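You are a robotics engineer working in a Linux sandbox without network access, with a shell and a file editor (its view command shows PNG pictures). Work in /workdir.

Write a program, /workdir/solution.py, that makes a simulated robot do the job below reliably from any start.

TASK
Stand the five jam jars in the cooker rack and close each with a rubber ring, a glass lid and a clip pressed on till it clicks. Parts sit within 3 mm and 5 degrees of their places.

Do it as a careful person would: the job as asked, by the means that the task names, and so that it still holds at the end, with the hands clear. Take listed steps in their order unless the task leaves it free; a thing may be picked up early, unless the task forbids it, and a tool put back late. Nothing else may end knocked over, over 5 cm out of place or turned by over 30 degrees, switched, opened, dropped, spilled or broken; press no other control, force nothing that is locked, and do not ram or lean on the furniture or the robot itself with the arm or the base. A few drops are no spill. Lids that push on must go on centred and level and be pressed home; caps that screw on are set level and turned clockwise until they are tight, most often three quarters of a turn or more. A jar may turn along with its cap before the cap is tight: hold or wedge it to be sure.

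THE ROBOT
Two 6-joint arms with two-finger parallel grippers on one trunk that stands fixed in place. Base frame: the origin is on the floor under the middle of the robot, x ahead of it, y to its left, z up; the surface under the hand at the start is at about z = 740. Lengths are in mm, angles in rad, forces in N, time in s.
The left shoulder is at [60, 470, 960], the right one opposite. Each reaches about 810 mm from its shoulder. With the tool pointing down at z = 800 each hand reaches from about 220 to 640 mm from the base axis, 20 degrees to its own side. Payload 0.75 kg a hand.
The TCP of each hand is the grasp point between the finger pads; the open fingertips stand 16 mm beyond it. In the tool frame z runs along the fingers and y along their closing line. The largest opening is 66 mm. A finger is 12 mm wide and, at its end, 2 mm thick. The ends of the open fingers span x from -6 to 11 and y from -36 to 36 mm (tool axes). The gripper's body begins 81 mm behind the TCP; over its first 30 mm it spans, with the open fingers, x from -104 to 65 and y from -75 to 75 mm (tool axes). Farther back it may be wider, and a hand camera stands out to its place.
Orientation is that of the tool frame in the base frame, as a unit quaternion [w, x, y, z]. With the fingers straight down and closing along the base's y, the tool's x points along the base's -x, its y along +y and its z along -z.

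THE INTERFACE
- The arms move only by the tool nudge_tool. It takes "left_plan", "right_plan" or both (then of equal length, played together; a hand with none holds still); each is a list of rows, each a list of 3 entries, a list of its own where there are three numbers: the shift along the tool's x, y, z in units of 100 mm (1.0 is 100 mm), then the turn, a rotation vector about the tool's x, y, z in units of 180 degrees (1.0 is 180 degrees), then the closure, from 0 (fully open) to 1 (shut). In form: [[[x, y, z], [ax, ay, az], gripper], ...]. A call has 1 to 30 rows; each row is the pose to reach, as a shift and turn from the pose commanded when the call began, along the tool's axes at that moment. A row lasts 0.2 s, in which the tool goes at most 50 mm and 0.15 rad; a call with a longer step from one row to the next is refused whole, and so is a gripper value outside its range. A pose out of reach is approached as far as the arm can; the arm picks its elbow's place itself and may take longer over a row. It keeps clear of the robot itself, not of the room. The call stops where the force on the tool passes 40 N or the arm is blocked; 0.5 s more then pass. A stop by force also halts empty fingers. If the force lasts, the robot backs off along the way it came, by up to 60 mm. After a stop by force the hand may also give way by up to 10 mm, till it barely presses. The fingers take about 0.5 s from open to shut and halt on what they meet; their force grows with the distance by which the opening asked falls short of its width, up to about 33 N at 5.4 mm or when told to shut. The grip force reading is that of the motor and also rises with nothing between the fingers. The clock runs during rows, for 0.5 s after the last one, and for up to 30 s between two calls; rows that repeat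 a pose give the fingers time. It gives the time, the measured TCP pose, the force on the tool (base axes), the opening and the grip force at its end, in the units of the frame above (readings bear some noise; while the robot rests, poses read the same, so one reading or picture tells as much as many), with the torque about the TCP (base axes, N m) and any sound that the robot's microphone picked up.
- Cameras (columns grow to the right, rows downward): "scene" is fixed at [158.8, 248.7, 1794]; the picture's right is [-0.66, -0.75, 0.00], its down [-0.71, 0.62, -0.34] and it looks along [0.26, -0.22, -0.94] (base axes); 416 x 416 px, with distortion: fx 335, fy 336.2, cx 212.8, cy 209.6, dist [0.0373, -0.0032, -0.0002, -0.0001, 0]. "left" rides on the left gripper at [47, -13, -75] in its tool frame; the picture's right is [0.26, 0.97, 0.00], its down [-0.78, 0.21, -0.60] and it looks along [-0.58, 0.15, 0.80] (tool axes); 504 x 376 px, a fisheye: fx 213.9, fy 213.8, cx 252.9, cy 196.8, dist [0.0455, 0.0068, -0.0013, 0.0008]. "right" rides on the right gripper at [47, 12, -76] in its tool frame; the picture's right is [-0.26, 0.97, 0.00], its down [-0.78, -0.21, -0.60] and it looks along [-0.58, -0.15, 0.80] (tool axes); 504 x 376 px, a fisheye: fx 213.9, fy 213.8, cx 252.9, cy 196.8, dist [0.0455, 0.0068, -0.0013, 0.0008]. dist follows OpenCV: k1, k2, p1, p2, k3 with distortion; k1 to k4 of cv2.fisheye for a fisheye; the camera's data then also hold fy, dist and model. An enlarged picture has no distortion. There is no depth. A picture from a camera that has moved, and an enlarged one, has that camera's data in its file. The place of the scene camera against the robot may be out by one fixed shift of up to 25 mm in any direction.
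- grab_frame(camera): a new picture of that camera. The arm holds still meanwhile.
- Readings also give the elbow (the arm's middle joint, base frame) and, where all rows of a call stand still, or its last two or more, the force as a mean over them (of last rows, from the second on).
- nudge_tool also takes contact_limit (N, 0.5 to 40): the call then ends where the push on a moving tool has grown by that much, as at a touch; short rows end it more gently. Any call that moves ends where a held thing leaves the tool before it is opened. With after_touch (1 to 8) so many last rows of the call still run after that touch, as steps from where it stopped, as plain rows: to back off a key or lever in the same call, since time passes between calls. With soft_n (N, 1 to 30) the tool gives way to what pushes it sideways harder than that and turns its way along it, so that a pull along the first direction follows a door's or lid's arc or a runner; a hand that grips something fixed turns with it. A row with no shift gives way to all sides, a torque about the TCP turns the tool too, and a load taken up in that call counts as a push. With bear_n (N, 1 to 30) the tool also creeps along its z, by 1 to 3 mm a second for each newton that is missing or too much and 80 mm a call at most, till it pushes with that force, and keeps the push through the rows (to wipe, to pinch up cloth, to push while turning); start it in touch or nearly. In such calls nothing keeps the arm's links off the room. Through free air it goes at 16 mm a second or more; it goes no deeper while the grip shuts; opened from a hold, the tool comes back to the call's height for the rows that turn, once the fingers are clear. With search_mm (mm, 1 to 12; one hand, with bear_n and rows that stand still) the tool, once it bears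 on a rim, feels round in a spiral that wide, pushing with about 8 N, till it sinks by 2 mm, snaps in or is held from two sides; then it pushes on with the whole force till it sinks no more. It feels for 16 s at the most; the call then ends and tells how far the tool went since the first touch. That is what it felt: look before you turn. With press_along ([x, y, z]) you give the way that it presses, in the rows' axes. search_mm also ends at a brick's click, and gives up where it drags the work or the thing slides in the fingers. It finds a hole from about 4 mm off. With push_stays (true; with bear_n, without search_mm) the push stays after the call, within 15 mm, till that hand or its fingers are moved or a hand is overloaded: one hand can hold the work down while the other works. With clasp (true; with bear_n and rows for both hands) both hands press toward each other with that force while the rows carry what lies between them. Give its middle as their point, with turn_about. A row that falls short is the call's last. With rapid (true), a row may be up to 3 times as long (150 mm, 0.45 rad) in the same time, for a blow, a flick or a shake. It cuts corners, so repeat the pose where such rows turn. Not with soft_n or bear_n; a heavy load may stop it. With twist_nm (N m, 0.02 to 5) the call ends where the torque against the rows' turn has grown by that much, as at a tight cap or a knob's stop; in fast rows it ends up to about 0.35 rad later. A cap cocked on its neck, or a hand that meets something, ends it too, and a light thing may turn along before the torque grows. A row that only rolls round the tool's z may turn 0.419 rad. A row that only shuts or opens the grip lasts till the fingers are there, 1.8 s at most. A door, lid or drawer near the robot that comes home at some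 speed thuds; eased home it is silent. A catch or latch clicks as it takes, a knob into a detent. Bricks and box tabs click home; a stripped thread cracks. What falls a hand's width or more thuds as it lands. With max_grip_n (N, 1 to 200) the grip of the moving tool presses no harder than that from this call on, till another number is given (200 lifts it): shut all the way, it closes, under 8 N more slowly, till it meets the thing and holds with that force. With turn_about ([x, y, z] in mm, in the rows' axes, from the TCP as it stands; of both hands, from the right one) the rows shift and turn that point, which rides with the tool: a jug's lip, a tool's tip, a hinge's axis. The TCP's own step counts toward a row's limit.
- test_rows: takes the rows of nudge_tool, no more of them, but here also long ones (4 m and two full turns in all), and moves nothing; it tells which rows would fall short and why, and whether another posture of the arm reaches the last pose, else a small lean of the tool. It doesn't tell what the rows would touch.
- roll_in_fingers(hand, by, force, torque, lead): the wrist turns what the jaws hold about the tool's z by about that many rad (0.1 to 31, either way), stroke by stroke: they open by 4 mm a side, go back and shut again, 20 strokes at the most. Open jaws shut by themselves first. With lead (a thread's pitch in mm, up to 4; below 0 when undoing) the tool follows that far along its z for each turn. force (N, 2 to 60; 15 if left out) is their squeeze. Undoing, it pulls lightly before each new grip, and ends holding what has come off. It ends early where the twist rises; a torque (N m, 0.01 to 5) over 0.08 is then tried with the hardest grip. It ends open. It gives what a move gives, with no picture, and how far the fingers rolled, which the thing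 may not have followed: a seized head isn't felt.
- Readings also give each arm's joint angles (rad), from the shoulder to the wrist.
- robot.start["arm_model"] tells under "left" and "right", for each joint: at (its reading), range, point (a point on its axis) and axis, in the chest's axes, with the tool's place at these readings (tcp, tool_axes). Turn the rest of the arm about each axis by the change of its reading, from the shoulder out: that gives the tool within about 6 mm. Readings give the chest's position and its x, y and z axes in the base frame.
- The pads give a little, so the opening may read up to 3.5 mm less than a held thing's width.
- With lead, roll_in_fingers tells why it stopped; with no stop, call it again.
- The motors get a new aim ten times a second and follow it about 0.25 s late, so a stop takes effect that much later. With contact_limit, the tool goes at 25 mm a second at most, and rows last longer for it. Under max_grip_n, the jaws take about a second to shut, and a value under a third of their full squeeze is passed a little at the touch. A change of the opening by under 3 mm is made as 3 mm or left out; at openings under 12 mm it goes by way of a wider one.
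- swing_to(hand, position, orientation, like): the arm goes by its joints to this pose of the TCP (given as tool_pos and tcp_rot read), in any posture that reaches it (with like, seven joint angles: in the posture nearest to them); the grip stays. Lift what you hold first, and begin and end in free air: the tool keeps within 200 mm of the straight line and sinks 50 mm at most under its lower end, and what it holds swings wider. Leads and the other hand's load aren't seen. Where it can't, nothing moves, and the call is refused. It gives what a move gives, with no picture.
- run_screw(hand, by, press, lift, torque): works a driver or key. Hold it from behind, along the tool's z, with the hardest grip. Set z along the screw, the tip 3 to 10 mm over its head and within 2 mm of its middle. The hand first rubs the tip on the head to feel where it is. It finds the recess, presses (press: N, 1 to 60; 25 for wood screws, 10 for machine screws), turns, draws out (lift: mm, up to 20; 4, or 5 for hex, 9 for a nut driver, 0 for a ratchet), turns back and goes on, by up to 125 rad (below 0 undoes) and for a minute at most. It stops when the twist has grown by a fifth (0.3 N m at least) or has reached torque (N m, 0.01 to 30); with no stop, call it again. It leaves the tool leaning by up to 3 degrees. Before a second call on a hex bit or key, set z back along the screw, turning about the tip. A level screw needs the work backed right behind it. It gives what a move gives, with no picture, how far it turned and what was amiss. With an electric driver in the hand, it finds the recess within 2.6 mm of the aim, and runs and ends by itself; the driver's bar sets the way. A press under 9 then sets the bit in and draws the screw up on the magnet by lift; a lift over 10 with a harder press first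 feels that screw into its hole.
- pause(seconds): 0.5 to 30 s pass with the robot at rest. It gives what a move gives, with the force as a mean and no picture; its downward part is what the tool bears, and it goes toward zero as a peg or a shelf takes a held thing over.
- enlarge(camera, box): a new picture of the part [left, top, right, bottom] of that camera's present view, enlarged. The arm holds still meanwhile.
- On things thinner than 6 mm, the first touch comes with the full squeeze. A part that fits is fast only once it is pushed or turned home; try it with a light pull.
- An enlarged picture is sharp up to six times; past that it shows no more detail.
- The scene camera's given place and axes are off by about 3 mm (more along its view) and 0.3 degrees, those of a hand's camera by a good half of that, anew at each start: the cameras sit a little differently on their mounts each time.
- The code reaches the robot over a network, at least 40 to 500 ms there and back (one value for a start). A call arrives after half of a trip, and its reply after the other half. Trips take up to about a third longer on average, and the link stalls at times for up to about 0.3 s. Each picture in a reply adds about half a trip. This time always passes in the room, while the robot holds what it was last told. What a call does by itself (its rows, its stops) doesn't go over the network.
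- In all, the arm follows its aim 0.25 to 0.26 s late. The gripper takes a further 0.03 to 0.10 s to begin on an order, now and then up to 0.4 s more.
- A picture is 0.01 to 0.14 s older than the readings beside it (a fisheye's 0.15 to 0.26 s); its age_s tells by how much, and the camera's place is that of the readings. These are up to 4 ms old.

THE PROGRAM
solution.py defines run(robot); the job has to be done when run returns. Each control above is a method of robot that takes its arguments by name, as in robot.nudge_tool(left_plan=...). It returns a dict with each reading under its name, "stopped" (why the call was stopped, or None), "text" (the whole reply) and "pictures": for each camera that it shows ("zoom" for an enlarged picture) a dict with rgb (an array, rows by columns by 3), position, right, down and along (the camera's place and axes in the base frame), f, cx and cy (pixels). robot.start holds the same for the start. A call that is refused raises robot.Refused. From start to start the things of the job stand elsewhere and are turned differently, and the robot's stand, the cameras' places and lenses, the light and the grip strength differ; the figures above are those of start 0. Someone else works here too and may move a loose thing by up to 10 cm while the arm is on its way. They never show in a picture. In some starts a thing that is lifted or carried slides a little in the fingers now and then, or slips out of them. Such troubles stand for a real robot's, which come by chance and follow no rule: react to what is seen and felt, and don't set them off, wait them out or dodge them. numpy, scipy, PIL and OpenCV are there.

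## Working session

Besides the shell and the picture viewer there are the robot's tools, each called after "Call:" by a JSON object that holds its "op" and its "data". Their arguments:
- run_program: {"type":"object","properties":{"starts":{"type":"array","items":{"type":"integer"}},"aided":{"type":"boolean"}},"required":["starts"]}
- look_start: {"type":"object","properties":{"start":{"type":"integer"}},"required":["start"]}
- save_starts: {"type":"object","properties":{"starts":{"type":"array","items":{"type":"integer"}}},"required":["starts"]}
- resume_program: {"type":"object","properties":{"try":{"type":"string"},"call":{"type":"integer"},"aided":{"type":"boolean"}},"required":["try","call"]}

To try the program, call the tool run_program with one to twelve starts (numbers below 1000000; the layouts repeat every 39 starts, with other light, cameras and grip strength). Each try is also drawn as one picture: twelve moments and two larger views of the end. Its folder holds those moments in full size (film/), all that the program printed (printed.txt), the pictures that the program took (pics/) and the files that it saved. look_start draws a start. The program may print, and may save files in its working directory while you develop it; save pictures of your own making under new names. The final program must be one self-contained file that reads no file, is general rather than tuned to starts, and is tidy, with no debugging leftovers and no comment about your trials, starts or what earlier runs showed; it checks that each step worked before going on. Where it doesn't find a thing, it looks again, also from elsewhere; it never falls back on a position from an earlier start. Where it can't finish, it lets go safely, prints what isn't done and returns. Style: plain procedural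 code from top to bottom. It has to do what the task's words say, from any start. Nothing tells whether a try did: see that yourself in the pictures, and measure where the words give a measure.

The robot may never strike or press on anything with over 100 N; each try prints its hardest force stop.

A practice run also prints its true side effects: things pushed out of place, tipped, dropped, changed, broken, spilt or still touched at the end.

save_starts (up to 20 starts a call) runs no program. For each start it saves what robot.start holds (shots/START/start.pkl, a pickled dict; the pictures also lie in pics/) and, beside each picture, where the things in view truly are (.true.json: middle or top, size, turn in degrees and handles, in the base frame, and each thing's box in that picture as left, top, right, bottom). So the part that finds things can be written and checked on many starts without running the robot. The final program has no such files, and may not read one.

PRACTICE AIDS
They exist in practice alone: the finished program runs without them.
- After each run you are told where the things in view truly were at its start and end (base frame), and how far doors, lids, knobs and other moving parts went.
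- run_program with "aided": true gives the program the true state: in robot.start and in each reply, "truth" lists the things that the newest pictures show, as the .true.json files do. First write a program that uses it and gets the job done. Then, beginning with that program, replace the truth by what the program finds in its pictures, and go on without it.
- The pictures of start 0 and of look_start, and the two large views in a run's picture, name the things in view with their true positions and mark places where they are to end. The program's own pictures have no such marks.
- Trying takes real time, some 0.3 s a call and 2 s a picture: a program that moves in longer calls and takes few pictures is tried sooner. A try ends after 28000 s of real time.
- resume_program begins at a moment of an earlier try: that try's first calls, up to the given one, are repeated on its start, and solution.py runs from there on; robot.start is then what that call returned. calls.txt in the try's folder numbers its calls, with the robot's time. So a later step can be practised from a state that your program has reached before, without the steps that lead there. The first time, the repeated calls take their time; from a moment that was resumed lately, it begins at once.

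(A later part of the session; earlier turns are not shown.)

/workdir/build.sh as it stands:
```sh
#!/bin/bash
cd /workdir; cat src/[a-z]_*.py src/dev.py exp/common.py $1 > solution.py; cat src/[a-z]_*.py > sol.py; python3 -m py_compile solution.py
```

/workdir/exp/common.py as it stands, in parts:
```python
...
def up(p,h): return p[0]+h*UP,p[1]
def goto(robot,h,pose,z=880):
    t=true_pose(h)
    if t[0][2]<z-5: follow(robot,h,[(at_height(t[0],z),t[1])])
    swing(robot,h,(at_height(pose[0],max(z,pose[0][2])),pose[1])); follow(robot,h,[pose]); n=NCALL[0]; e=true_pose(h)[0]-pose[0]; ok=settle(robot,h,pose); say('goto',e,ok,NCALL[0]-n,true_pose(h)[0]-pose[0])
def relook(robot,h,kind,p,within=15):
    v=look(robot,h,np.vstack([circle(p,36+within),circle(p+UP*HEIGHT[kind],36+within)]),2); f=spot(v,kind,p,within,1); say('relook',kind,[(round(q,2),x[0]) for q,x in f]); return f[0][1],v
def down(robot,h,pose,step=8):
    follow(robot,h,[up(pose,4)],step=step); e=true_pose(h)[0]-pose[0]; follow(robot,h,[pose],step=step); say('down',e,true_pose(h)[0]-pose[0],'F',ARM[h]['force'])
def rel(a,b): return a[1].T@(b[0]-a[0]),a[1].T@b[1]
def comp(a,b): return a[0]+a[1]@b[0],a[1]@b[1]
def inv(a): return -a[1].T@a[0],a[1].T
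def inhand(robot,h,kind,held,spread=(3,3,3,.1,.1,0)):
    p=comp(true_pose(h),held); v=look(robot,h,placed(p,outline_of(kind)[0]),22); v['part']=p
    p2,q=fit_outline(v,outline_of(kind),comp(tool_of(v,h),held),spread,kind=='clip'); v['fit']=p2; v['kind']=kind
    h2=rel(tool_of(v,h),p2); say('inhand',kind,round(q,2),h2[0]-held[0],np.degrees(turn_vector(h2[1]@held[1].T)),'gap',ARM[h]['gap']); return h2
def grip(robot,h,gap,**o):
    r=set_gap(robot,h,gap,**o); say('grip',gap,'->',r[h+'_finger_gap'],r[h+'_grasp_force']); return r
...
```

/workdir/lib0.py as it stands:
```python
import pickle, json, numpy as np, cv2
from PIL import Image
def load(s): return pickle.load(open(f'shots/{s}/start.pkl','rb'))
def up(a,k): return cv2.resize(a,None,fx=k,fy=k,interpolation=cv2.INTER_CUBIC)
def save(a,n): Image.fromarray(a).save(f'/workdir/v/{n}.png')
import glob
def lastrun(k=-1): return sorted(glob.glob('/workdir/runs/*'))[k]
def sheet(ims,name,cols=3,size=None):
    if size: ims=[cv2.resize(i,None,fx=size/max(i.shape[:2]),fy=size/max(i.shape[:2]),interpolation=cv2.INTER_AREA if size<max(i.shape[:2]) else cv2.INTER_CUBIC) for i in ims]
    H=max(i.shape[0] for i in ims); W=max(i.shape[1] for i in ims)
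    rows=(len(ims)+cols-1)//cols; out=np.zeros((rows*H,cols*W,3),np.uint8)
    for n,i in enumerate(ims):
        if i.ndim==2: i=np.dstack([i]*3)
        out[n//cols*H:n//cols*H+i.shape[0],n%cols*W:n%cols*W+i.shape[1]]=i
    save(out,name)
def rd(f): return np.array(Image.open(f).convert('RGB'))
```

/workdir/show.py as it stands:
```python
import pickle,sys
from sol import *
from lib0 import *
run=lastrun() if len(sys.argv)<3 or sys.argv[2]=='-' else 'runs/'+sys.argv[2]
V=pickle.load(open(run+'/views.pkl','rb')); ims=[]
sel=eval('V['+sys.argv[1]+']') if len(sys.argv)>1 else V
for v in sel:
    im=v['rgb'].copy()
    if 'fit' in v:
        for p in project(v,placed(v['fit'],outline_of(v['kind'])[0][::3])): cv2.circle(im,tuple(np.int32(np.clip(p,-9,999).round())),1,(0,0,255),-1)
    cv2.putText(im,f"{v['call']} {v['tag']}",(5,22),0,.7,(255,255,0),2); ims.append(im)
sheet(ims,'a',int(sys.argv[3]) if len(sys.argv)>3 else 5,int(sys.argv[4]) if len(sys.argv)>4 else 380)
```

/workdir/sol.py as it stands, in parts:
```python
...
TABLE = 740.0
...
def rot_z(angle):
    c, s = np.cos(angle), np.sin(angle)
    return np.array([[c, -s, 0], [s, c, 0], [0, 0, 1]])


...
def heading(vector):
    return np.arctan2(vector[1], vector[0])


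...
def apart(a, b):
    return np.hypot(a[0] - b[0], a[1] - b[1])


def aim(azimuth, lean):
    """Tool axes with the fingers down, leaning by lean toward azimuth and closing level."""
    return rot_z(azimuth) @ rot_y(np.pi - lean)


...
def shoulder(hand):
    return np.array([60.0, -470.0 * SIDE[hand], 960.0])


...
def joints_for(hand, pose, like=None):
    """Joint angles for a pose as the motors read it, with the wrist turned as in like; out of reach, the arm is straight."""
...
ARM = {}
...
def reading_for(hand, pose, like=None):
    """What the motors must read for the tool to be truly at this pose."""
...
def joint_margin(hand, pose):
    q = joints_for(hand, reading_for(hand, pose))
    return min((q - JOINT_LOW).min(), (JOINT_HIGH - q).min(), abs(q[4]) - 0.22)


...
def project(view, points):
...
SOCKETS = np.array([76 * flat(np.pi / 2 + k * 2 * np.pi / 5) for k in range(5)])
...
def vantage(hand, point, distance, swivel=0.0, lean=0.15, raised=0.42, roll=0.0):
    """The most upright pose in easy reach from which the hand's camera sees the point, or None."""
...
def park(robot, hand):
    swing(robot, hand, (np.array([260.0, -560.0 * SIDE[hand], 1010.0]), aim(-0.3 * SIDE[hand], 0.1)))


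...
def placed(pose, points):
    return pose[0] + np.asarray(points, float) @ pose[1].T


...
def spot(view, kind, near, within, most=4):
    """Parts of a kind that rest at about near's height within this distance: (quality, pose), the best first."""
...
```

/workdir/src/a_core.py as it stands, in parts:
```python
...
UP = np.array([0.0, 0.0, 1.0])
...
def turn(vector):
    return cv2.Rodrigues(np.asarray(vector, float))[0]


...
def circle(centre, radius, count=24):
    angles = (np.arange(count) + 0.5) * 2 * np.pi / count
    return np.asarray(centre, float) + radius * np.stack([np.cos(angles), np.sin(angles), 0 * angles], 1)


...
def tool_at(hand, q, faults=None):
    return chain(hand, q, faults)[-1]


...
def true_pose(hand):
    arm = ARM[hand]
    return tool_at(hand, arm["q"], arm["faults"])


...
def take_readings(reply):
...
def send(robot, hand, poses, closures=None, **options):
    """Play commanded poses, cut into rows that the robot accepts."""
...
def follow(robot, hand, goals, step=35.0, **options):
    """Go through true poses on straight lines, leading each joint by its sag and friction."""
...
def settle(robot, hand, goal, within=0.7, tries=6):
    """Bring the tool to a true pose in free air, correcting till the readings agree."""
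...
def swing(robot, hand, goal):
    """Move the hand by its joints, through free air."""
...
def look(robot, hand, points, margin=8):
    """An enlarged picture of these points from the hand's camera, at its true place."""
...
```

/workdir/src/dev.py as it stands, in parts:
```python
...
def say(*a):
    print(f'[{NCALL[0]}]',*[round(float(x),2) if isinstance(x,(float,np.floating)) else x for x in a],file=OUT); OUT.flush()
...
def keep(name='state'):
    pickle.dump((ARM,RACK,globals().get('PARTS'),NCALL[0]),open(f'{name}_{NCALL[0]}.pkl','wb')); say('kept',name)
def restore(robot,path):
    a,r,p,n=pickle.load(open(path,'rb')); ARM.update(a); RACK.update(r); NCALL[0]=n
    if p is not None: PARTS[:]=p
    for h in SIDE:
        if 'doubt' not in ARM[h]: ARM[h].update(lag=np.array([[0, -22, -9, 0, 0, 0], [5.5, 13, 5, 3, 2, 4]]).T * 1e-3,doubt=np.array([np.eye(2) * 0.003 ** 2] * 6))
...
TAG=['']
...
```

View /workdir/v/a.png

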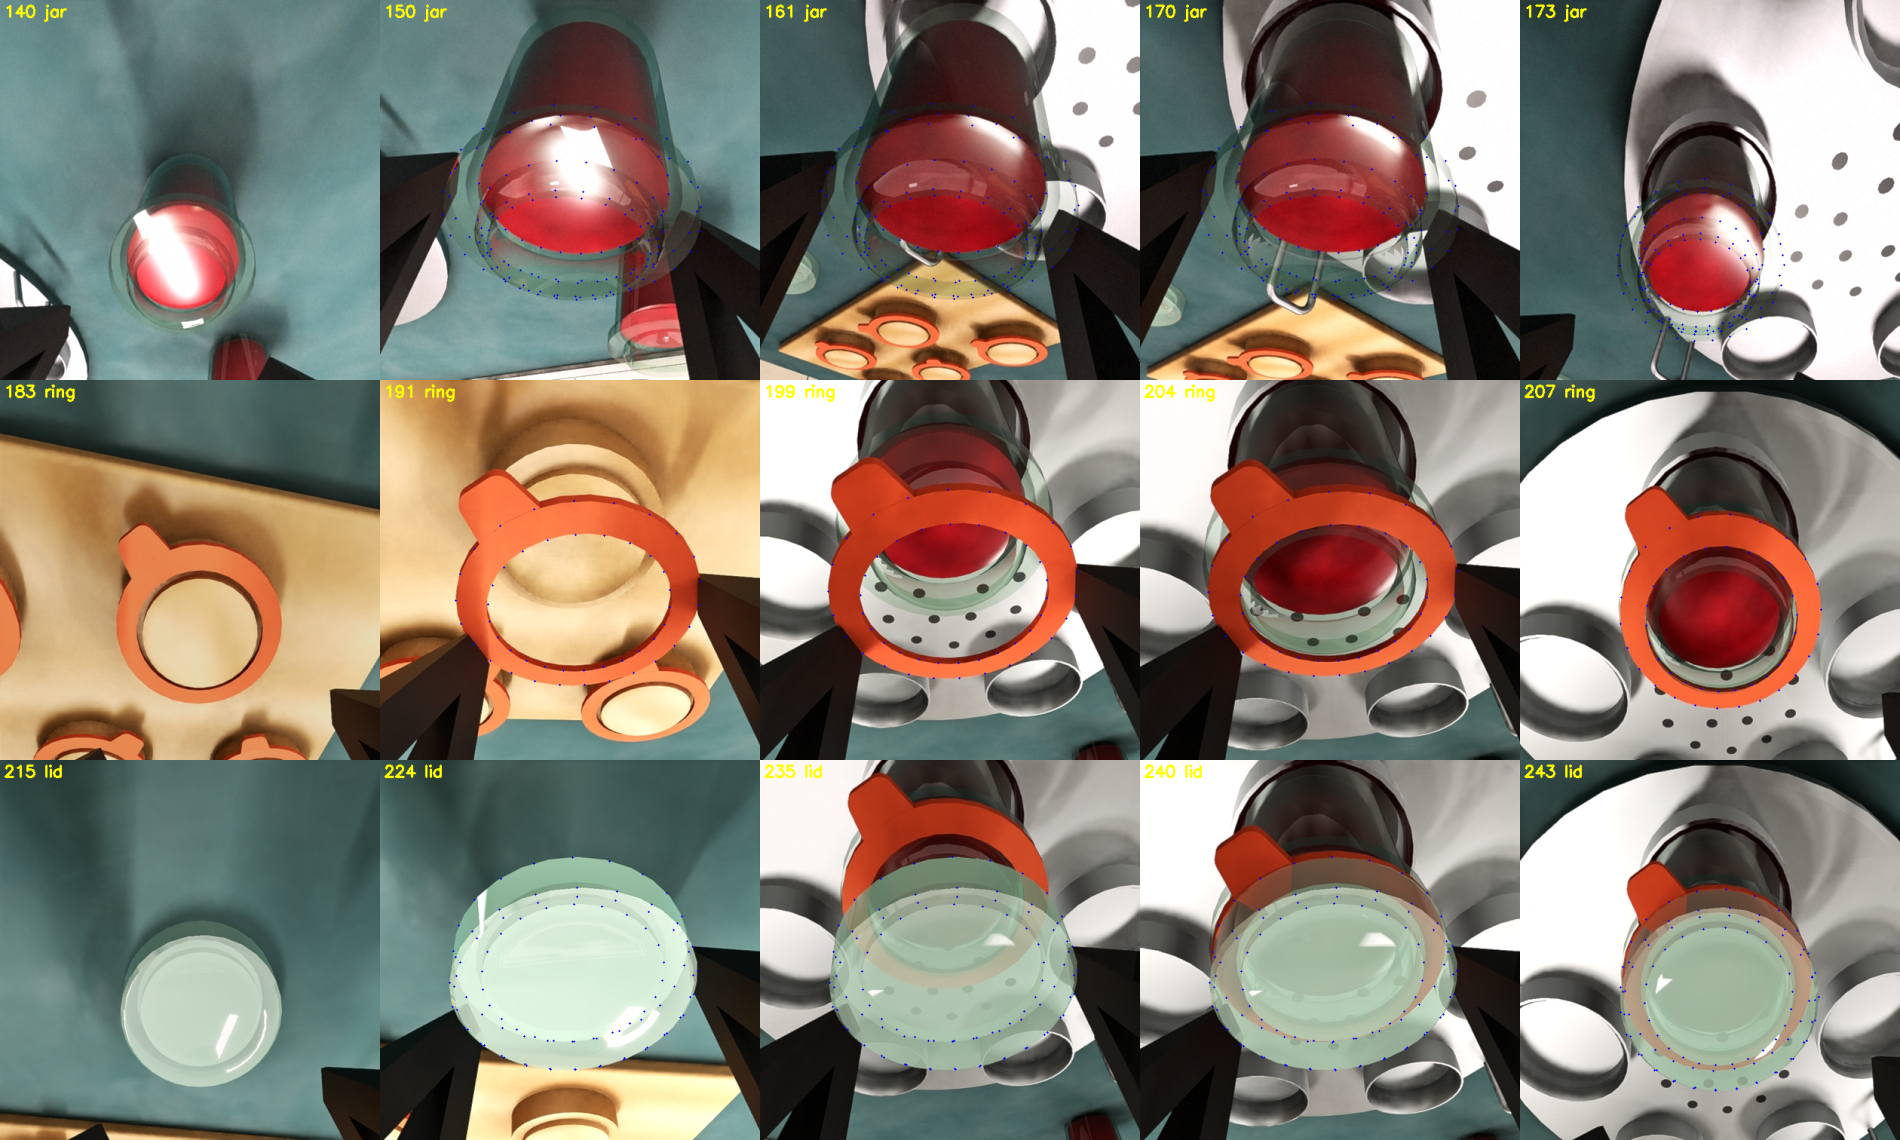

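```bash
cd /workdir && tail -3 runs/012_start6/calls.txt | cut -c1-200; ls runs/012_start6; cat > t6.py <<'E'
import pickle
from sol import *
import sol
np.set_printoptions(precision=2,suppress=True,linewidth=200)
a,r,_,_=pickle.load(open('runs/012_start6/state_246.pkl','rb')); ARM.update(a)
V=[v for v in pickle.load(open(f'runs/011_start6/views.pkl','rb')) if v['tag']=='survey']
for p in ((271,428),(367,363),(279,107),(468,365),(564,416)):
    p=np.r_[p,TABLE]; v=min(V,key=lambda v:np.linalg.norm(project(v,p)-252)); q,c=spot(v,'clip',p,20,1)[0]; az=heading(c[1][:,0])
    print(p,round(np.degrees(az)),round(np.degrees(heading(p-shoulder('left')))))
    for name,ax in (('C ',aim(az+np.pi,np.radians(50))),("C'",aim(az,np.radians(-40)))):
        pose=(placed(c,[-6,0,7])-ax@[3.85,0,16],ax); print('  ',name,round(joint_margin('left',pose),2),joints_for('left',reading_for('left',pose)))
t=np.array([396,-29,816.]); az=heading(t-shoulder('left'))
for lean in (50,-40):
  for sw in range(-150,181,30):
    ax=aim(az+np.radians(sw),np.radians(lean)); pose=(t-ax@[3.85,0,16],ax); print(lean,sw,round(joint_margin('left',pose),2),joints_for('left',reading_for('left',pose)))
E
python3 t6.py
```

```text
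244 275.3 s nudge_tool
245 277.7 s swing_to
246 278.6 s nudge_tool
arm.pkl
calls.txt
film
film.png
log.pkl
out.txt
pics
printed.txt
solution.py
state_176.pkl
state_207.pkl
state_246.pkl
views.pkl
[271. 428. 740.] 160 -11
   C  0.06 [-0.31  0.62  2.89 -0.52 -1.15 -0.24]
   C' -0.08 [-0.21  0.44  2.87 -0.45 -0.83  3.03]
[367. 363. 740.] 107 -19
   C  0.24 [-0.18  0.6   2.22  1.43  0.91 -2.71]
   C' 0.53 [-0.12  0.53  2.23  1.32  0.75  0.6 ]
[279. 107. 740.] -51 -59
   C  -0.17 [ 0.94  1.24  0.71  0.08  2.08 -3.12]
   C' 0.11 [0.94 1.08 0.95 0.07 1.82 0.02]
[468. 365. 740.] -144 -14
   C  0.41 [ 0.52  0.66  2.02 -1.55  0.76  2.54]
   C' 0.4 [ 0.47  0.62  1.99 -1.3   0.62 -0.87]
[564. 416. 740.] -55 -6
   C  -0.29 [ 0.28  1.48  0.2  -0.56  2.11  2.29]
   C' -0.26 [ 0.26  1.45  0.2  -0.44  2.01 -0.82]
50 -150 -0.27 [ 0.84  1.37  0.2   0.44  2.39 -2.63]
50 -120 -0.25 [ 0.74  1.37  0.2   0.76  2.17 -2.14]
50 -90 -0.25 [ 0.68  1.37  0.2   0.91  1.85 -1.78]
50 -60 0.22 [ 0.67  0.97  1.01  1.02  1.2  -1.78]
50 -30 0.42 [ 0.74  0.73  1.51  1.32  0.64 -1.76]
50 0 -0.12 [ 0.9   0.63  1.7  -0.95 -0.1   0.95]
50 30 0.23 [ 1.08  0.68  1.6  -1.34  0.45  1.81]
50 60 0.33 [ 1.19  0.86  1.22 -0.97  1.    1.81]
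50 90 -0.25 [ 1.2   1.37  0.2  -0.8   1.72  1.7 ]
50 120 -0.25 [ 1.14  1.37  0.2  -0.69  2.07  2.04]
50 150 -0.25 [ 1.05  1.37  0.2  -0.45  2.33  2.46]
50 180 -0.33 [ 0.94  1.37  0.2  -0.02  2.45  3.04]
-40 -150 0.27 [ 1.06  0.68  1.51 -0.77  0.49 -1.9 ]
-40 -120 0.34 [ 1.15  0.85  1.16 -0.73  1.   -1.54]
-40 -90 -0.25 [ 1.17  1.33  0.2  -0.63  1.71 -1.46]
-40 -60 -0.25 [ 1.12  1.34  0.2  -0.54  2.   -1.07]
-40 -30 -0.25 [ 1.04  1.34  0.2  -0.33  2.21 -0.62]
-40 0 -0.25 [ 0.94  1.34  0.2   0.    2.31 -0.09]
-40 30 -0.25 [0.85 1.34 0.2  0.35 2.26 0.47]
-40 60 -0.25 [0.76 1.34 0.2  0.61 2.08 0.95]
-40 90 -0.25 [0.71 1.34 0.2  0.75 1.81 1.37]
-40 120 0.24 [0.71 0.95 0.98 0.82 1.18 1.5 ]
-40 150 0.43 [0.77 0.72 1.42 0.92 0.65 1.77]
-40 180 0.02 [0.91 0.64 1.59 0.4  0.24 2.74]
```

```bash
cd /workdir && cat > exp/e4.py <<'E'
def main(robot):
    restore(robot,'/workdir/runs/012_start6/state_246.pkl'); h='left'; TAG[0]='clip'
    p=np.array([367,363,740.]); swing(robot,h,vantage(h,p,200)); c,v=relook(robot,h,'clip',p)
    ax=aim(heading(c[1][:,0]),np.radians(-40)); g=(placed(c,[-6,0,6])-ax@[3.85,0,16],ax)
    goto(robot,h,up(g,40)); c,v=relook(robot,h,'clip',p); ax=aim(heading(c[1][:,0]),np.radians(-40)); g=(placed(c,[-6,0,6])-ax@[3.85,0,16],ax)
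    settle(robot,h,up(g,20)); down(robot,h,g); held=rel(true_pose(h),c); inhand(robot,h,'clip',held,(3,3,3,.1,.1,.1)); grip(robot,h,0)
    follow(robot,h,[up(g,25)],step=10); held=inhand(robot,h,'clip',held,(3,3,3,.1,.1,.1))
    lid=np.array([397.3,-29.4,821.4]); az=heading(lid-shoulder(h))-np.radians(30)
    def tool_for(held):
        R=aim(az,np.radians(50))@held[1]; w=np.cross(R[:,0],UP); R=turn(w)@R
        return comp((lid-7*R[:,2],R),inv(held))
    g=tool_for(held); goto(robot,h,up(g,45),z=900); held=inhand(robot,h,'clip',held,(3,3,3,.1,.1,.1)); g=tool_for(held); settle(robot,h,up(g,33)); keep()
    follow(robot,h,[up(g,28)],step=5); ARM[h]['touching']=True; s=ARM[h]['sent']
    for k in range(1,15):
        r=send(robot,h,[up(s,-3*k)]*3); say(28-3*k,true_pose(h)[0]-g[0],ARM[h]['force'],r['left_finger_gap'])
        if k%3==0: inhand(robot,h,'clip',held,(3,3,3,.1,.1,.1))
        if r['stopped'] or 'click' in r['text']: say(r['text']); break
    inhand(robot,h,'clip',held,(3,3,3,.1,.1,.1)); grip(robot,h,66); ARM[h]['touching']=False; follow(robot,h,[up(g,45)],step=10); look(robot,h,np.vstack([circle(lid+15*UP,40),circle(lid-30*UP,40)]))
    follow(robot,h,[up(g,70)]); park(robot,h)
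    for sw in (0,.8):
        swing(robot,'right',vantage('right',lid,190,sw,.5)); look(robot,'right',np.vstack([circle(lid+15*UP,40),circle(lid-30*UP,40)]))
    keep()
E
./build.sh exp/e4.py
```

```text
(no output)
```

Call:
{"op": "resume_program", "data": {"try": "012_start6", "call": 246, "aided": true}}

```text
start 6: the program ran to its end; ended at 363 s after 70 calls; force stops 0; side effects: none; picture: runs/013_start6/film.png
truly, at the start (base frame, mm): cooker rack middle [467.0, 19.0, 761.0], turned -89.0 degrees; jam jar middle [480.0, 485.0, 773.0], turned -49.0 degrees; rubber ring middle [605.0, -162.0, 761.0], turned -68.0 degrees; glass lid middle [317.0, -168.0, 745.0], turned -137.0 degrees; jam jar middle [751.0, 328.0, 773.0], turned 145.0 degrees; rubber ring middle [609.0, -244.0, 761.0], turned -123.0 degrees; glass lid middle [430.0, -230.0, 745.0], turned -112.0 degrees; jam jar middle [555.0, 235.0, 773.0], turned 65.0 degrees; rubber ring middle [612.0, -333.0, 761.0], turned -83.0 degrees; glass lid middle [390.0, -327.0, 745.0], turned -131.0 degrees; jam jar middle [322.0, 236.0, 773.0], turned 9.0 degrees; rubber ring middle [528.0, -210.0, 761.0], turned -48.0 degrees; glass lid middle [310.0, -1.0, 745.0], turned 179.0 degrees; jam jar middle [444.0, 232.0, 773.0], turned 167.0 degrees; rubber ring middle [531.0, -292.0, 761.0], turned -103.0 degrees; glass lid middle [288.0, -338.0, 745.0], turned -141.0 degrees
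truly, at the end (base frame, mm): cooker rack middle [468.0, 16.0, 761.0], turned -89.0 degrees; jam jar middle [480.0, 485.0, 773.0], turned -49.0 degrees; rubber ring middle [605.0, -162.0, 761.0], turned -68.0 degrees; glass lid middle [317.0, -168.0, 745.0], turned -137.0 degrees; jam jar middle [751.0, 328.0, 773.0], turned 145.0 degrees; rubber ring middle [609.0, -244.0, 761.0], turned -123.0 degrees; glass lid middle [406.0, -33.0, 816.0], turned -95.0 degrees; jam jar middle [555.0, 235.0, 773.0], turned 65.0 degrees; rubber ring middle [612.0, -333.0, 761.0], turned -83.0 degrees; glass lid middle [390.0, -327.0, 745.0], turned -131.0 degrees; jam jar middle [322.0, 236.0, 773.0], turned 9.0 degrees; rubber ring middle [404.0, -36.0, 809.0], turned -28.0 degrees; glass lid middle [310.0, -1.0, 745.0], turned 179.0 degrees; jam jar middle [406.0, -32.0, 781.0], turned 145.0 degrees; rubber ring middle [531.0, -292.0, 761.0], turned -103.0 degrees; glass lid middle [288.0, -338.0, 745.0], turned -141.0 degrees
```

```bash
cd /workdir && R=$(ls -d runs/* | tail -1); echo $R; cut -c1-220 $R/out.txt; python3 show.py : - 4 470
```

```text
runs/013_start6
[249] relook clip [(1.0, array([367.8, 364. , 740. ]))]
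[257] goto [ 2.5  0.5 -3. ] True 4 [ 0.3 -0.4  0.8]
[258] relook clip [(1.0, array([368. , 364.5, 740. ]))]
[263] down [ 2.3 -1.1  5. ] [ 1.  -0.9  0.5] F [-0.1  0.3  2.2]
[264] inhand clip 1.0 [ 0.  -0.9 -0.6] [ 0.2 -0.1 -0.5] gap 65.8
[265] grip 0 -> 61.3 33.7
[267] inhand clip 1.0 [-0.1 -0.5 -0.8] [-0.5 -0.9 -0.7] gap 61.3
[277] goto [-2.9  0.1 -4.7] False 6 [-0.8 -1.   1.7]
[278] inhand clip 0.46 [ 0.   0.1 -1.9] [2.7 2.3 0.7] gap 61.3
[284] kept state
[286] 25 [-1.6 -1.3 27. ] [-0.9  0.6  3.7] 61.3
[287] 22 [-2.  -0.8 21.9] [0.3 0.1 1.9] 61.3
[288] 19 [-1.8 -0.8 19.3] [ 0.4 -0.5  2. ] 61.3
[289] inhand clip 0.46 [0.2 0.3 0.5] [-2.5  0.4 -1. ] gap 61.3
[290] 16 [-1.9 -0.4 14.9] [-0.6  0.7  1.4] 61.3
[291] 13 [-1.6 -0.6 13.1] [-0.5  0.1  1.9] 61.3
[292] 10 [-2.2 -0.1  8.4] [-0.9  0.6  1.7] 61.3
[293] inhand clip 0.52 [-0.8 -0.6  1.1] [ 0.6 -1.2  0.8] gap 61.3
[294] 7 [-2.1 -0.1  5.5] [-1.   0.8  2. ] 61.3
[295] 4 [-1.5  0.1  4.1] [-0.4  0.9  1.9] 61.3
[296] 1 [-1.1  0.2  3.8] [-2.8  3.9  5.8] 61.3
[297] inhand clip 0.48 [0.1 0.1 0.8] [-1.9  0.9 -0.9] gap 61.3
[298] -2 [-0.3 -0.1  3.3] [-3.   4.2  7.3] 61.3
[299] -5 [ 0.2 -0.6  3.2] [-4.2  6.2  9.9] 61.3
[300] -8 [ 0.5 -1.2  2.9] [-4.2  6.4 12.1] 61.3
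[301] inhand clip 0.51 [-1.3 -0.3  2. ] [-0.1 -1.3  0.2] gap 61.3
[302] -11 [ 1.4 -2.4  3.1] [-5.8  8.2 14.1] 61.3
[303] TEXT heard: snap
[303] -14 [ 1.9 -2.4  2.1] [-5.9  8.1 16.1] 61.3
[304] inhand clip 0.55 [-1.2 -0.5  1.3] [-0.3 -3.1  0.4] gap 61.3
[305] grip 66 -> 66.1 0.0
[316] kept state
[316] real 93.02 cpu 1.47
```

View /workdir/v/a.png

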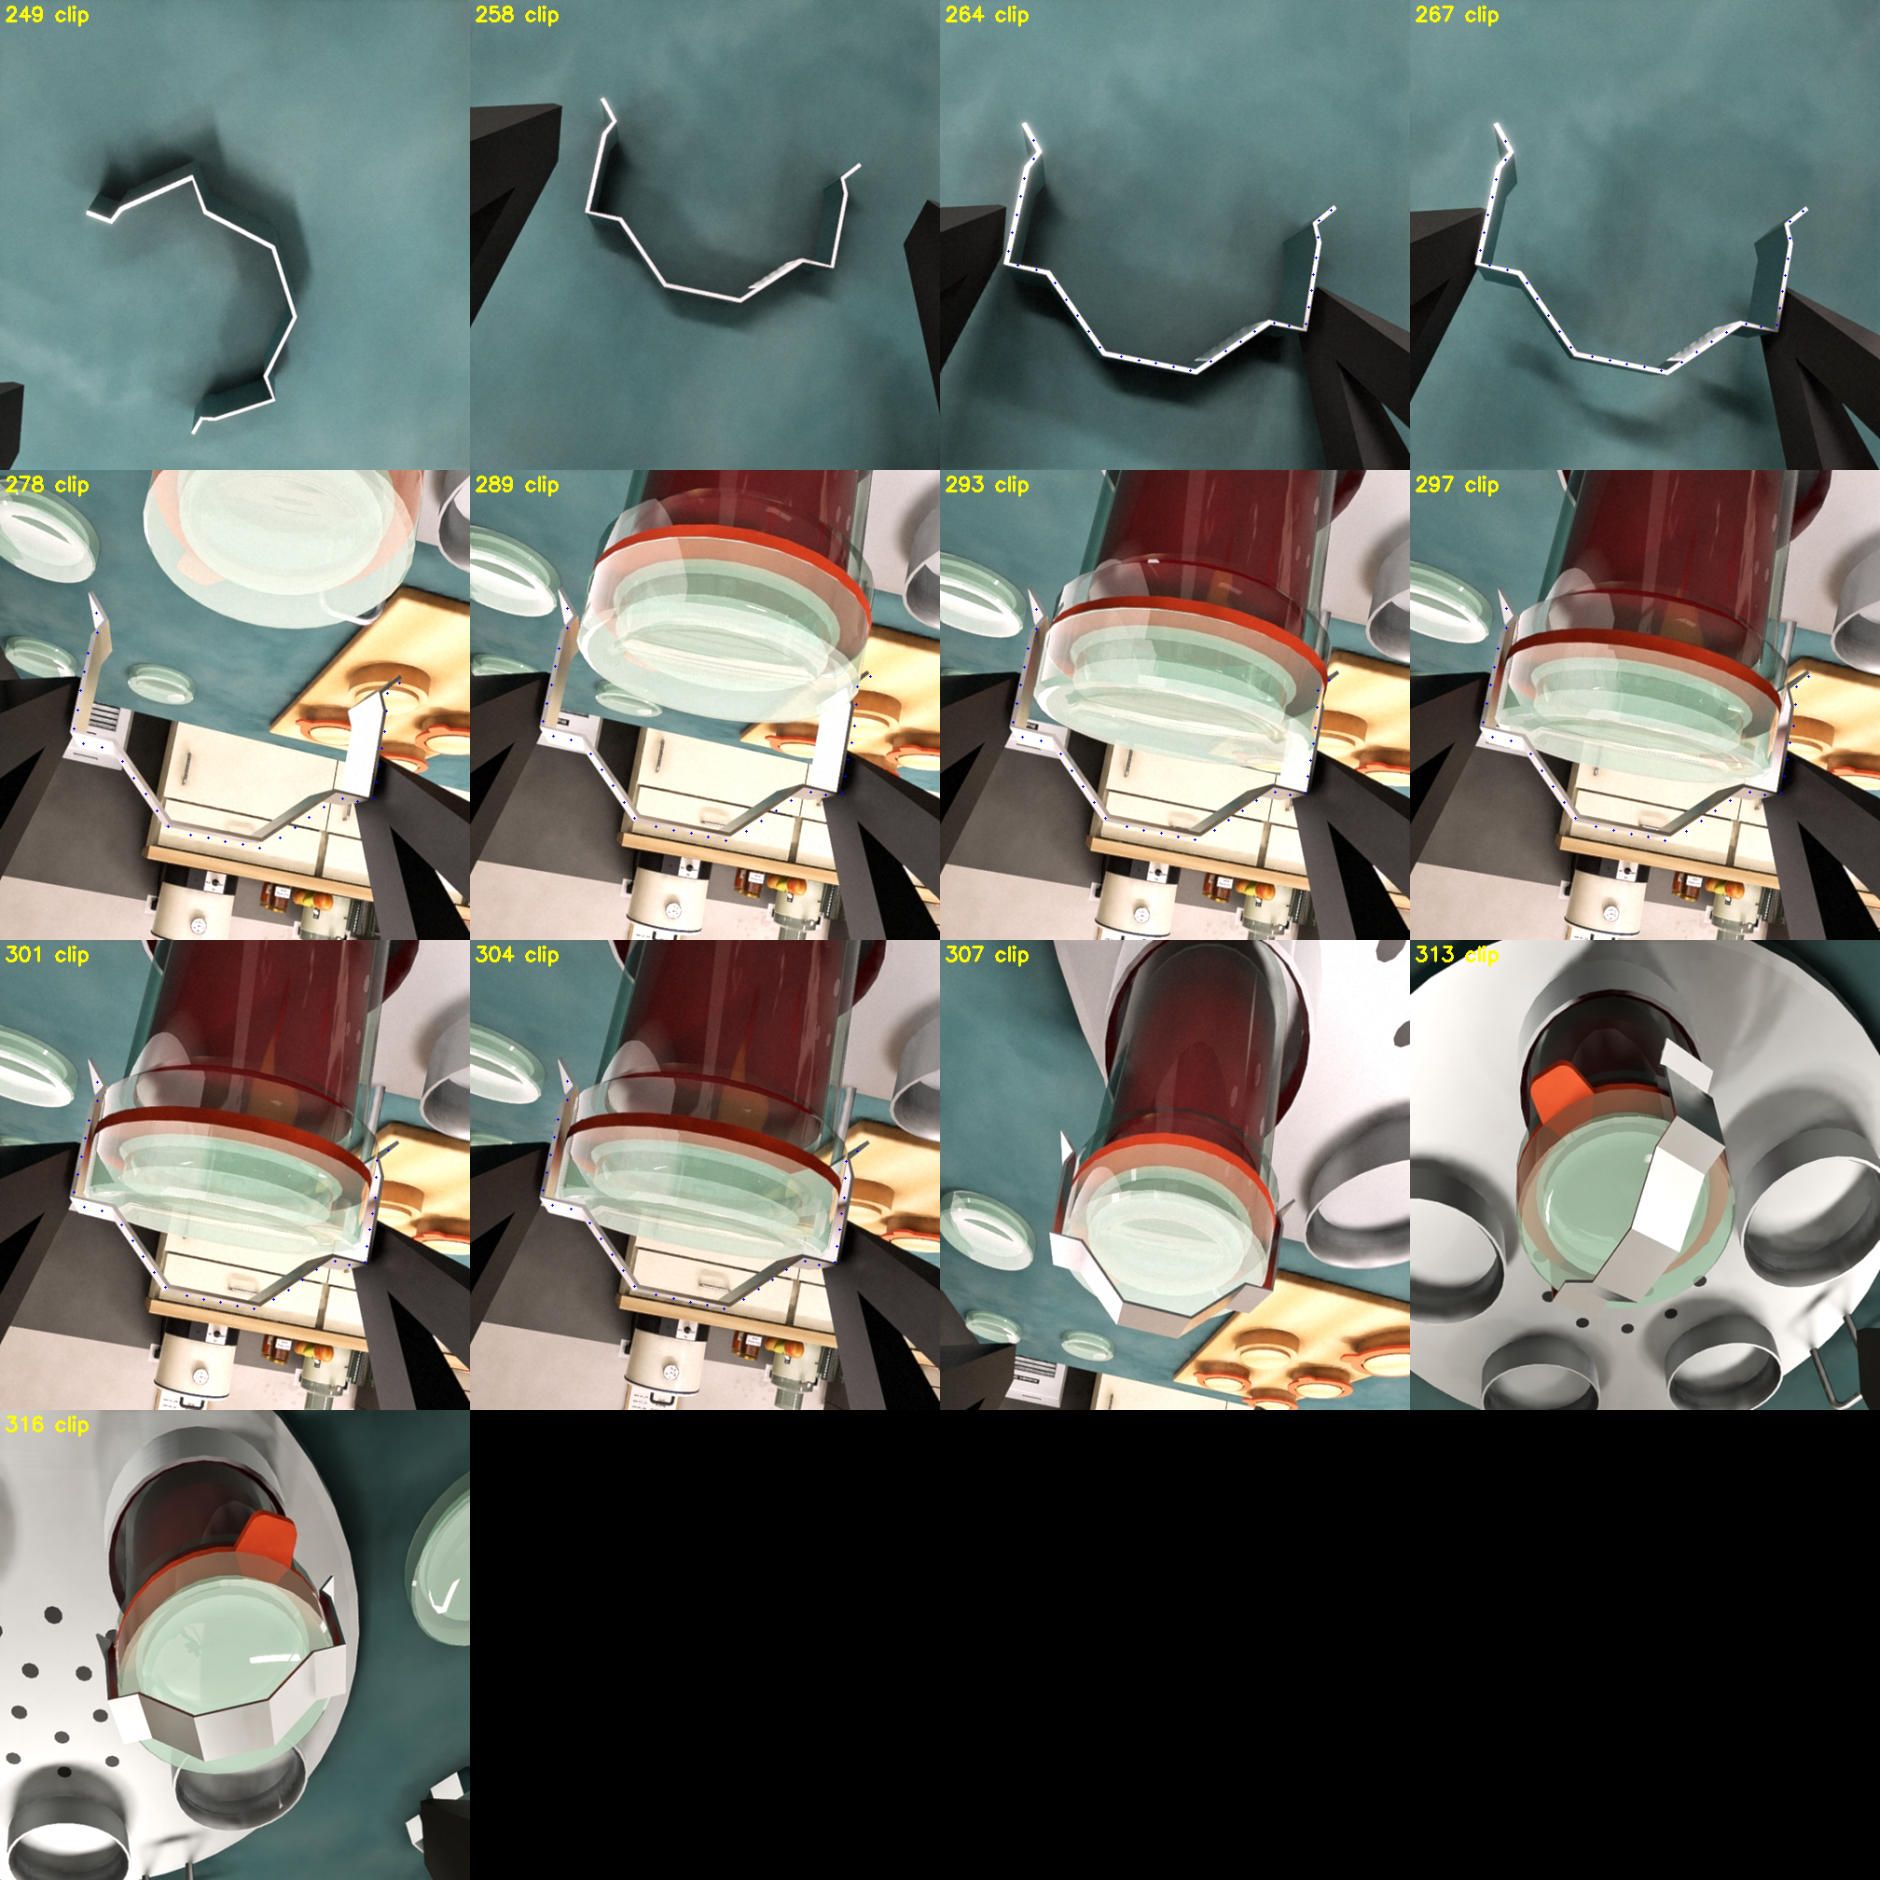

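```bash
cd /workdir && cat > t7.py <<'E'
import json,glob
from sol import *
np.set_printoptions(precision=0,suppress=True,linewidth=200)
def things(s):
    T={}
    for f in glob.glob(f'shots/{s}/pics/*.true.json'):
        for l in json.load(open(f)).values():
            if isinstance(l,list):
                for t in l: T[(t['name'],*t['centre'])]=t
    return list(T.values())
if __name__=='__main__':
  for s in range(20):
    T=things(s); rk=[t for t in T if t['name']=='cooker rack'][0]
    S=np.array(rk['centre'])+SOCKETS@rot_z(np.radians(rk['yaw'])).T
    L=np.array([apart(p,shoulder('left')) for p in S]); R=np.array([apart(p,shoulder('right')) for p in S])
    far=lambda n,h:max(apart(t['centre'],shoulder(h)) for t in T if t['name']==n)
    print(s,rk['centre'][:2],rk['yaw'],'L',np.sort(L)[::-1][:3],'R',np.sort(R)[::-1][:3],'worst',np.minimum(L,R).max().round(),'jar',round(far('jam jar','left')),'ring',round(far('rubber ring','right')),'lid',round(far('glass lid','right')))
E
python3 t7.py
```

```text
0 [490.0, -32.0] -98.0 L [727. 720. 649.] R [686. 662. 618.] worst 662.0 jar 704 ring 583 lid 635
1 [514.0, -61.0] 180.0 L [764. 758. 685.] R [686. 652. 624.] worst 685.0 jar 561 ring 574 lid 405
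2 [516.0, 38.0] -94.0 L [693. 689. 613.] R [755. 732. 684.] worst 689.0 jar 545 ring 573 lid 566
3 [556.0, 98.0] -106.0 L [692. 670. 621.] R [830. 789. 772.] worst 692.0 jar 729 ring 659 lid 559
4 [421.0, -34.0] -91.0 L [692. 668. 624.] R [638. 616. 568.] worst 616.0 jar 698 ring 540 lid 453
5 [492.0, -67.0] -94.0 L [759. 743. 684.] R [660. 645. 586.] worst 656.0 jar 703 ring 562 lid 422
6 [467.0, 19.0] -89.0 L [678. 660. 606.] R [707. 688. 634.] worst 660.0 jar 705 ring 626 lid 531
7 [484.0, 69.0] -91.0 L [651. 642. 573.] R [758. 734. 688.] worst 645.0 jar 728 ring 632 lid 452
8 [543.0, -19.0] -96.0 L [752. 748. 672.] R [731. 713. 659.] worst 713.0 jar 734 ring 634 lid 535
9 [473.0, 123.0] -89.0 L [606. 599. 528.] R [795. 770. 727.] worst 606.0 jar 548 ring 666 lid 608
10 [498.0, 17.0] -87.0 L [701. 682. 628.] R [724. 711. 648.] worst 682.0 jar 614 ring 613 lid 471
11 [540.0, -2.0] -88.0 L [743. 728. 668.] R [737. 728. 659.] worst 728.0 jar 627 ring 623 lid 546
12 [541.0, 15.0] -91.0 L [729. 720. 651.] R [752. 738. 677.] worst 720.0 jar 724 ring 648 lid 497
13 [482.0, -7.0] -96.0 L [704. 695. 626.] R [699. 674. 631.] worst 674.0 jar 664 ring 586 lid 593
14 [470.0, -30.0] -90.0 L [718. 697. 647.] R [671. 656. 597.] worst 656.0 jar 685 ring 581 lid 425
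15 [470.0, -30.0] -90.0 L [718. 697. 647.] R [671. 656. 597.] worst 656.0 jar 605 ring 568 lid 679
16 [487.0, -36.0] 94.0 L [735. 709. 667.] R [685. 643. 630.] worst 667.0 jar 670 ring 578 lid 405
17 [445.0, -93.0] -94.0 L [754. 732. 683.] R [609. 592. 537.] worst 609.0 jar 608 ring 500 lid 372
18 [495.0, 8.0] -85.0 L [706. 684. 636.] R [714. 704. 636.] worst 684.0 jar 606 ring 603 lid 687
19 [459.0, -35.0] 0.0 L [720. 674. 668.] R [658. 648. 580.] worst 658.0 jar 620 ring 594 lid 652
```

```bash
cd /workdir && cat > t8.py <<'E'
import pickle,sys
from sol import *
np.set_printoptions(precision=1,suppress=True,linewidth=220,formatter={'float':lambda x:f'{x:6.1f}'})
L=[e for e in pickle.load(open('runs/012_start6/log.pkl','rb')) if 'cmd' in e]
for h,rng in (('left',(151,170)),('right',(226,240))):
    prev=None
    for e in L:
        if e['hand']!=h: continue
        if prev is not None and rng[0]<=e['call']<=rng[1]:
            print(e['call'],len(e['cmd']),'dcmd',(e['cmd'][-1]-prev['cmd'][-1])*1e3,'dq',(e['q']-prev['q'])*1e3,'lag',(e['cmd'][-1]-e['q'])*1e3)
        prev=e
    print(prev['q'])
E
python3 t8.py
```

```text
151 4 dcmd [  -3.1 -183.1 -112.5  -33.0  295.3   39.0] dq [  -2.9 -190.2 -102.6  -37.1  293.8   45.3] lag [  -3.7  -26.2  -29.6    0.1    3.6    4.4]
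153 1 dcmd [ 428.7  542.7 -842.9  -20.0  309.9   56.2] dq [ 425.6  528.2 -850.5  -20.2  313.2   53.3] lag [  -0.7  -11.7  -22.0    0.2    0.3    7.3]
154 4 dcmd [  -9.1   82.1  148.4    8.7 -222.7  -17.6] dq [  -1.4   74.0  150.4    4.5 -229.8   -7.8] lag [  -8.3   -3.7  -23.9    4.4    7.4   -2.5]
155 2 dcmd [   0.0  -43.5  -24.1    1.8   17.7    2.0] dq [  -1.4   -8.8   -8.8    2.7   14.4   -1.2] lag [  -7.0  -38.3  -39.3    3.5   10.8    0.6]
156 2 dcmd [   0.0   37.9   -1.7   -2.9   -6.0    2.6] dq [   0.4   -0.2    0.1   -1.7   -3.8    0.0] lag [  -7.3   -0.2  -41.1    2.4    8.6    3.2]
157 2 dcmd [   0.0    0.0    0.0    1.7    4.2   -0.1] dq [  -0.2    8.1  -12.0    3.2   11.4   -0.0] lag [  -7.1   -8.3  -29.1    0.9    1.4    3.1]
158 2 dcmd [  -0.0  -36.4   18.4   -2.3   -5.1    0.0] dq [  -0.4   -5.7    9.1   -0.8   -5.4    1.3] lag [  -6.7  -39.1  -19.8   -0.6    1.7    1.8]
159 2 dcmd [   0.0   24.7   -1.7    0.0   -2.7   -2.9] dq [  -0.4    0.4   -1.5    0.1    1.1   -0.4] lag [  -6.3  -14.8  -20.0   -0.7   -2.1   -0.7]
160 2 dcmd [   0.0   -4.7    2.4   -0.0   -0.0    0.8] dq [   0.1   -0.4    1.1   -0.9   -2.6    0.4] lag [  -6.4  -19.1  -18.8    0.2    0.4   -0.3]
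162 2 dcmd [  -0.1   23.2    9.0    2.5  -20.8   -4.3] dq [  -0.4   10.5   16.2    2.8  -31.1   -3.0] lag [  -6.1   -6.4  -26.0   -0.1   10.7   -1.6]
163 2 dcmd [  -0.0  -12.6  -15.7   -1.6    5.7    6.0] dq [   0.5    0.2   -8.2   -4.4   11.4    1.9] lag [  -6.5  -19.2  -33.4    2.7    5.0    2.5]
164 2 dcmd [   0.0   -2.5   12.1    3.4   -0.7   -4.2] dq [  -0.5    0.0   -0.4    1.1    2.3   -0.9] lag [  -6.0  -21.7  -21.0    4.9    2.1   -0.7]
165 2 dcmd [   0.0   -0.1   -0.0   -0.5    0.0    2.1] dq [  -0.3    0.3   -1.0    0.1    0.7   -0.3] lag [  -5.7  -22.1  -20.0    4.4    1.4    1.6]
166 2 dcmd [   0.0   -3.5   -0.0   -0.0    0.0    0.6] dq [  -0.7    0.5    0.4    4.0    2.1    0.1] lag [  -5.0  -26.1  -20.5    0.4   -0.7    2.1]
167 2 dcmd [   0.8   -5.2    0.0   -1.2    0.0   -0.3] dq [   0.4    0.4   -1.8   -1.7    3.9    1.5] lag [  -4.6  -31.7  -18.7    0.9   -4.6    0.3]
168 4 dcmd [  -0.2   50.2   12.4    2.5  -38.5   -5.9] dq [  -0.1   26.7   10.5   -1.2  -44.6    0.9] lag [  -4.7   -8.2  -16.7    4.6    1.4   -6.6]
169 2 dcmd [   0.7    4.8    8.2    1.2  -13.0   -0.6] dq [   0.4    3.9    7.2    1.1  -15.7    0.3] lag [  -4.5   -7.3  -15.7    4.7    4.2   -7.4]
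[  -0.4   -0.3    2.1    0.1    1.3   -0.2]
227 1 dcmd [ 327.1  372.3 -589.4   24.4  231.6  -47.0] dq [ 330.6  358.1 -587.2   27.3  226.7  -51.6] lag [   0.2   -9.9  -16.4    1.8   -0.4   -4.4]
228 2 dcmd [ -12.7   37.5   41.5    1.8  -67.0    3.3] dq [  -6.1   42.0   20.9    5.2  -60.2   -0.9] lag [  -6.4  -14.4    4.2   -1.6   -7.2   -0.2]
229 2 dcmd [  -1.5  -29.5    5.7    0.0   -1.5   -0.0] dq [  -1.6   -4.3    7.1    2.1   -1.1   -2.7] lag [  -6.4  -39.6    2.8   -3.7   -7.6    2.5]
230 2 dcmd [   6.4   -2.6  -13.2   -0.0    0.3    0.0] dq [   0.3   -7.3    3.1   -7.3   -1.9    1.9] lag [  -0.3  -34.8  -13.5    3.6   -5.4    0.7]
231 2 dcmd [  -1.2   26.2   -1.6   -4.5    0.5   -0.0] dq [   0.6    1.1   -1.8    1.1    2.4   -0.0] lag [  -2.1   -9.8  -13.4   -1.9   -7.3    0.7]
232 2 dcmd [  -2.6    0.0    0.0   -0.0   -0.6    0.0] dq [  -0.7    1.6   -4.4    2.2    4.7   -3.9] lag [  -4.0  -11.3   -9.0   -4.1  -12.6    4.6]
233 2 dcmd [   3.1    0.0   14.5    0.0   -0.1   -0.0] dq [  -0.2    0.5    6.2   -7.0   -8.4    1.3] lag [  -0.7  -11.9   -0.7    2.9   -4.4    3.3]
234 2 dcmd [   0.9   -1.7  -13.6   -1.2    2.7   -0.0] dq [   0.2   -0.2   -6.2   -1.0    9.1    0.7] lag [  -0.1  -13.4   -8.0    2.7  -10.7    2.6]
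236 2 dcmd [  -1.7   14.2   17.8   -0.9  -20.5    0.8] dq [  -0.3    9.3   13.7   -1.8  -27.3    5.8] lag [  -1.5   -8.4   -3.9    3.6   -4.0   -2.4]
237 2 dcmd [   1.2    4.0  -11.6   -1.5   -4.0    5.7] dq [   0.4    8.0   -8.0    0.1    4.4    0.3] lag [  -0.7  -12.4   -7.5    1.9  -12.4    3.1]
238 3 dcmd [  -2.3   13.3   16.4   -0.0  -18.1    1.1] dq [  -0.7    9.1    9.9    5.6  -19.1   -1.1] lag [  -2.3   -8.3   -1.0   -3.7  -11.5    5.2]
239 2 dcmd [   2.7    8.4    3.2    1.1  -13.8    0.5] dq [   0.2   10.4    2.8   -1.9  -14.9    1.6] lag [   0.2  -10.3   -0.6   -0.8  -10.3    4.1]
[  -0.4   -0.6    2.3    0.0    1.4   -0.0]
```

```bash
cd /workdir && cat > exp/e5.py <<'E'
def main(robot):
    restore(robot,'/workdir/runs/012_start6/state_246.pkl'); h='right'
    np.set_printoptions(formatter={'float':lambda x:f'{x:6.1f}'})
    swing(robot,h,(np.array([400,-100,900.]),aim(.8,.35))); q0=joints_for(h,ARM[h]['sent'])
    def show(t,r,c): say(t,r['time'],(ARM[h]['q']-q0)*1e3,'J',(np.delete(r[h+'_joint angles'],2)-q0)*1e3)
    for d in ([0,0,0,0,0,0],[20,40,25,20,20,20],[20,45,30,25,25,25],[-20,-40,-25,-20,-20,-20],[-15,-15,-15,-15,-15,-15],[0,0,0,0,0,0],[5,5,5,5,5,5]):
        r=send(robot,h,[tool_at(h,q0+np.array(d)*1e-3)]*2); show(str(d),r,d)
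        for k in range(3): r=take_readings(robot.pause(seconds=0.5 if k<2 else 3)); show('   ',r,d)
    say(r[h+'_tcp_rot'],r[h+'_tool_pos'],r['text'])
E
./build.sh exp/e5.py
```

```text
(no output)
```

Call:
{"op": "resume_program", "data": {"try": "012_start6", "call": 246, "aided": true}}

```text
start 6: the program ran to its end; ended at 334 s after 30 calls; force stops 0; side effects: none; picture: runs/014_start6/film.png
truly, at the start (base frame, mm): cooker rack middle [467.0, 19.0, 761.0], turned -89.0 degrees; jam jar middle [480.0, 485.0, 773.0], turned -49.0 degrees; rubber ring middle [605.0, -162.0, 761.0], turned -68.0 degrees; glass lid middle [317.0, -168.0, 745.0], turned -137.0 degrees; jam jar middle [751.0, 328.0, 773.0], turned 145.0 degrees; rubber ring middle [609.0, -244.0, 761.0], turned -123.0 degrees; glass lid middle [430.0, -230.0, 745.0], turned -112.0 degrees; jam jar middle [555.0, 235.0, 773.0], turned 65.0 degrees; rubber ring middle [612.0, -333.0, 761.0], turned -83.0 degrees; glass lid middle [390.0, -327.0, 745.0], turned -131.0 degrees; jam jar middle [322.0, 236.0, 773.0], turned 9.0 degrees; rubber ring middle [528.0, -210.0, 761.0], turned -48.0 degrees; glass lid middle [310.0, -1.0, 745.0], turned 179.0 degrees; jam jar middle [444.0, 232.0, 773.0], turned 167.0 degrees; rubber ring middle [531.0, -292.0, 761.0], turned -103.0 degrees; glass lid middle [288.0, -338.0, 745.0], turned -141.0 degrees
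truly, at the end (base frame, mm): cooker rack middle [467.0, 19.0, 761.0], turned -89.0 degrees; jam jar middle [480.0, 485.0, 773.0], turned -49.0 degrees; rubber ring middle [605.0, -162.0, 761.0], turned -68.0 degrees; glass lid middle [317.0, -168.0, 745.0], turned -137.0 degrees; jam jar middle [751.0, 328.0, 773.0], turned 145.0 degrees; rubber ring middle [609.0, -244.0, 761.0], turned -123.0 degrees; glass lid middle [408.0, -27.0, 816.0], turned -92.0 degrees; jam jar middle [555.0, 235.0, 773.0], turned 65.0 degrees; rubber ring middle [612.0, -333.0, 761.0], turned -83.0 degrees; glass lid middle [390.0, -327.0, 745.0], turned -131.0 degrees; jam jar middle [322.0, 236.0, 773.0], turned 9.0 degrees; rubber ring middle [406.0, -31.0, 809.0], turned -26.0 degrees; glass lid middle [310.0, -1.0, 745.0], turned 179.0 degrees; jam jar middle [407.0, -28.0, 781.0], turned 145.0 degrees; rubber ring middle [531.0, -292.0, 761.0], turned -103.0 degrees; glass lid middle [288.0, -338.0, 745.0], turned -141.0 degrees
```

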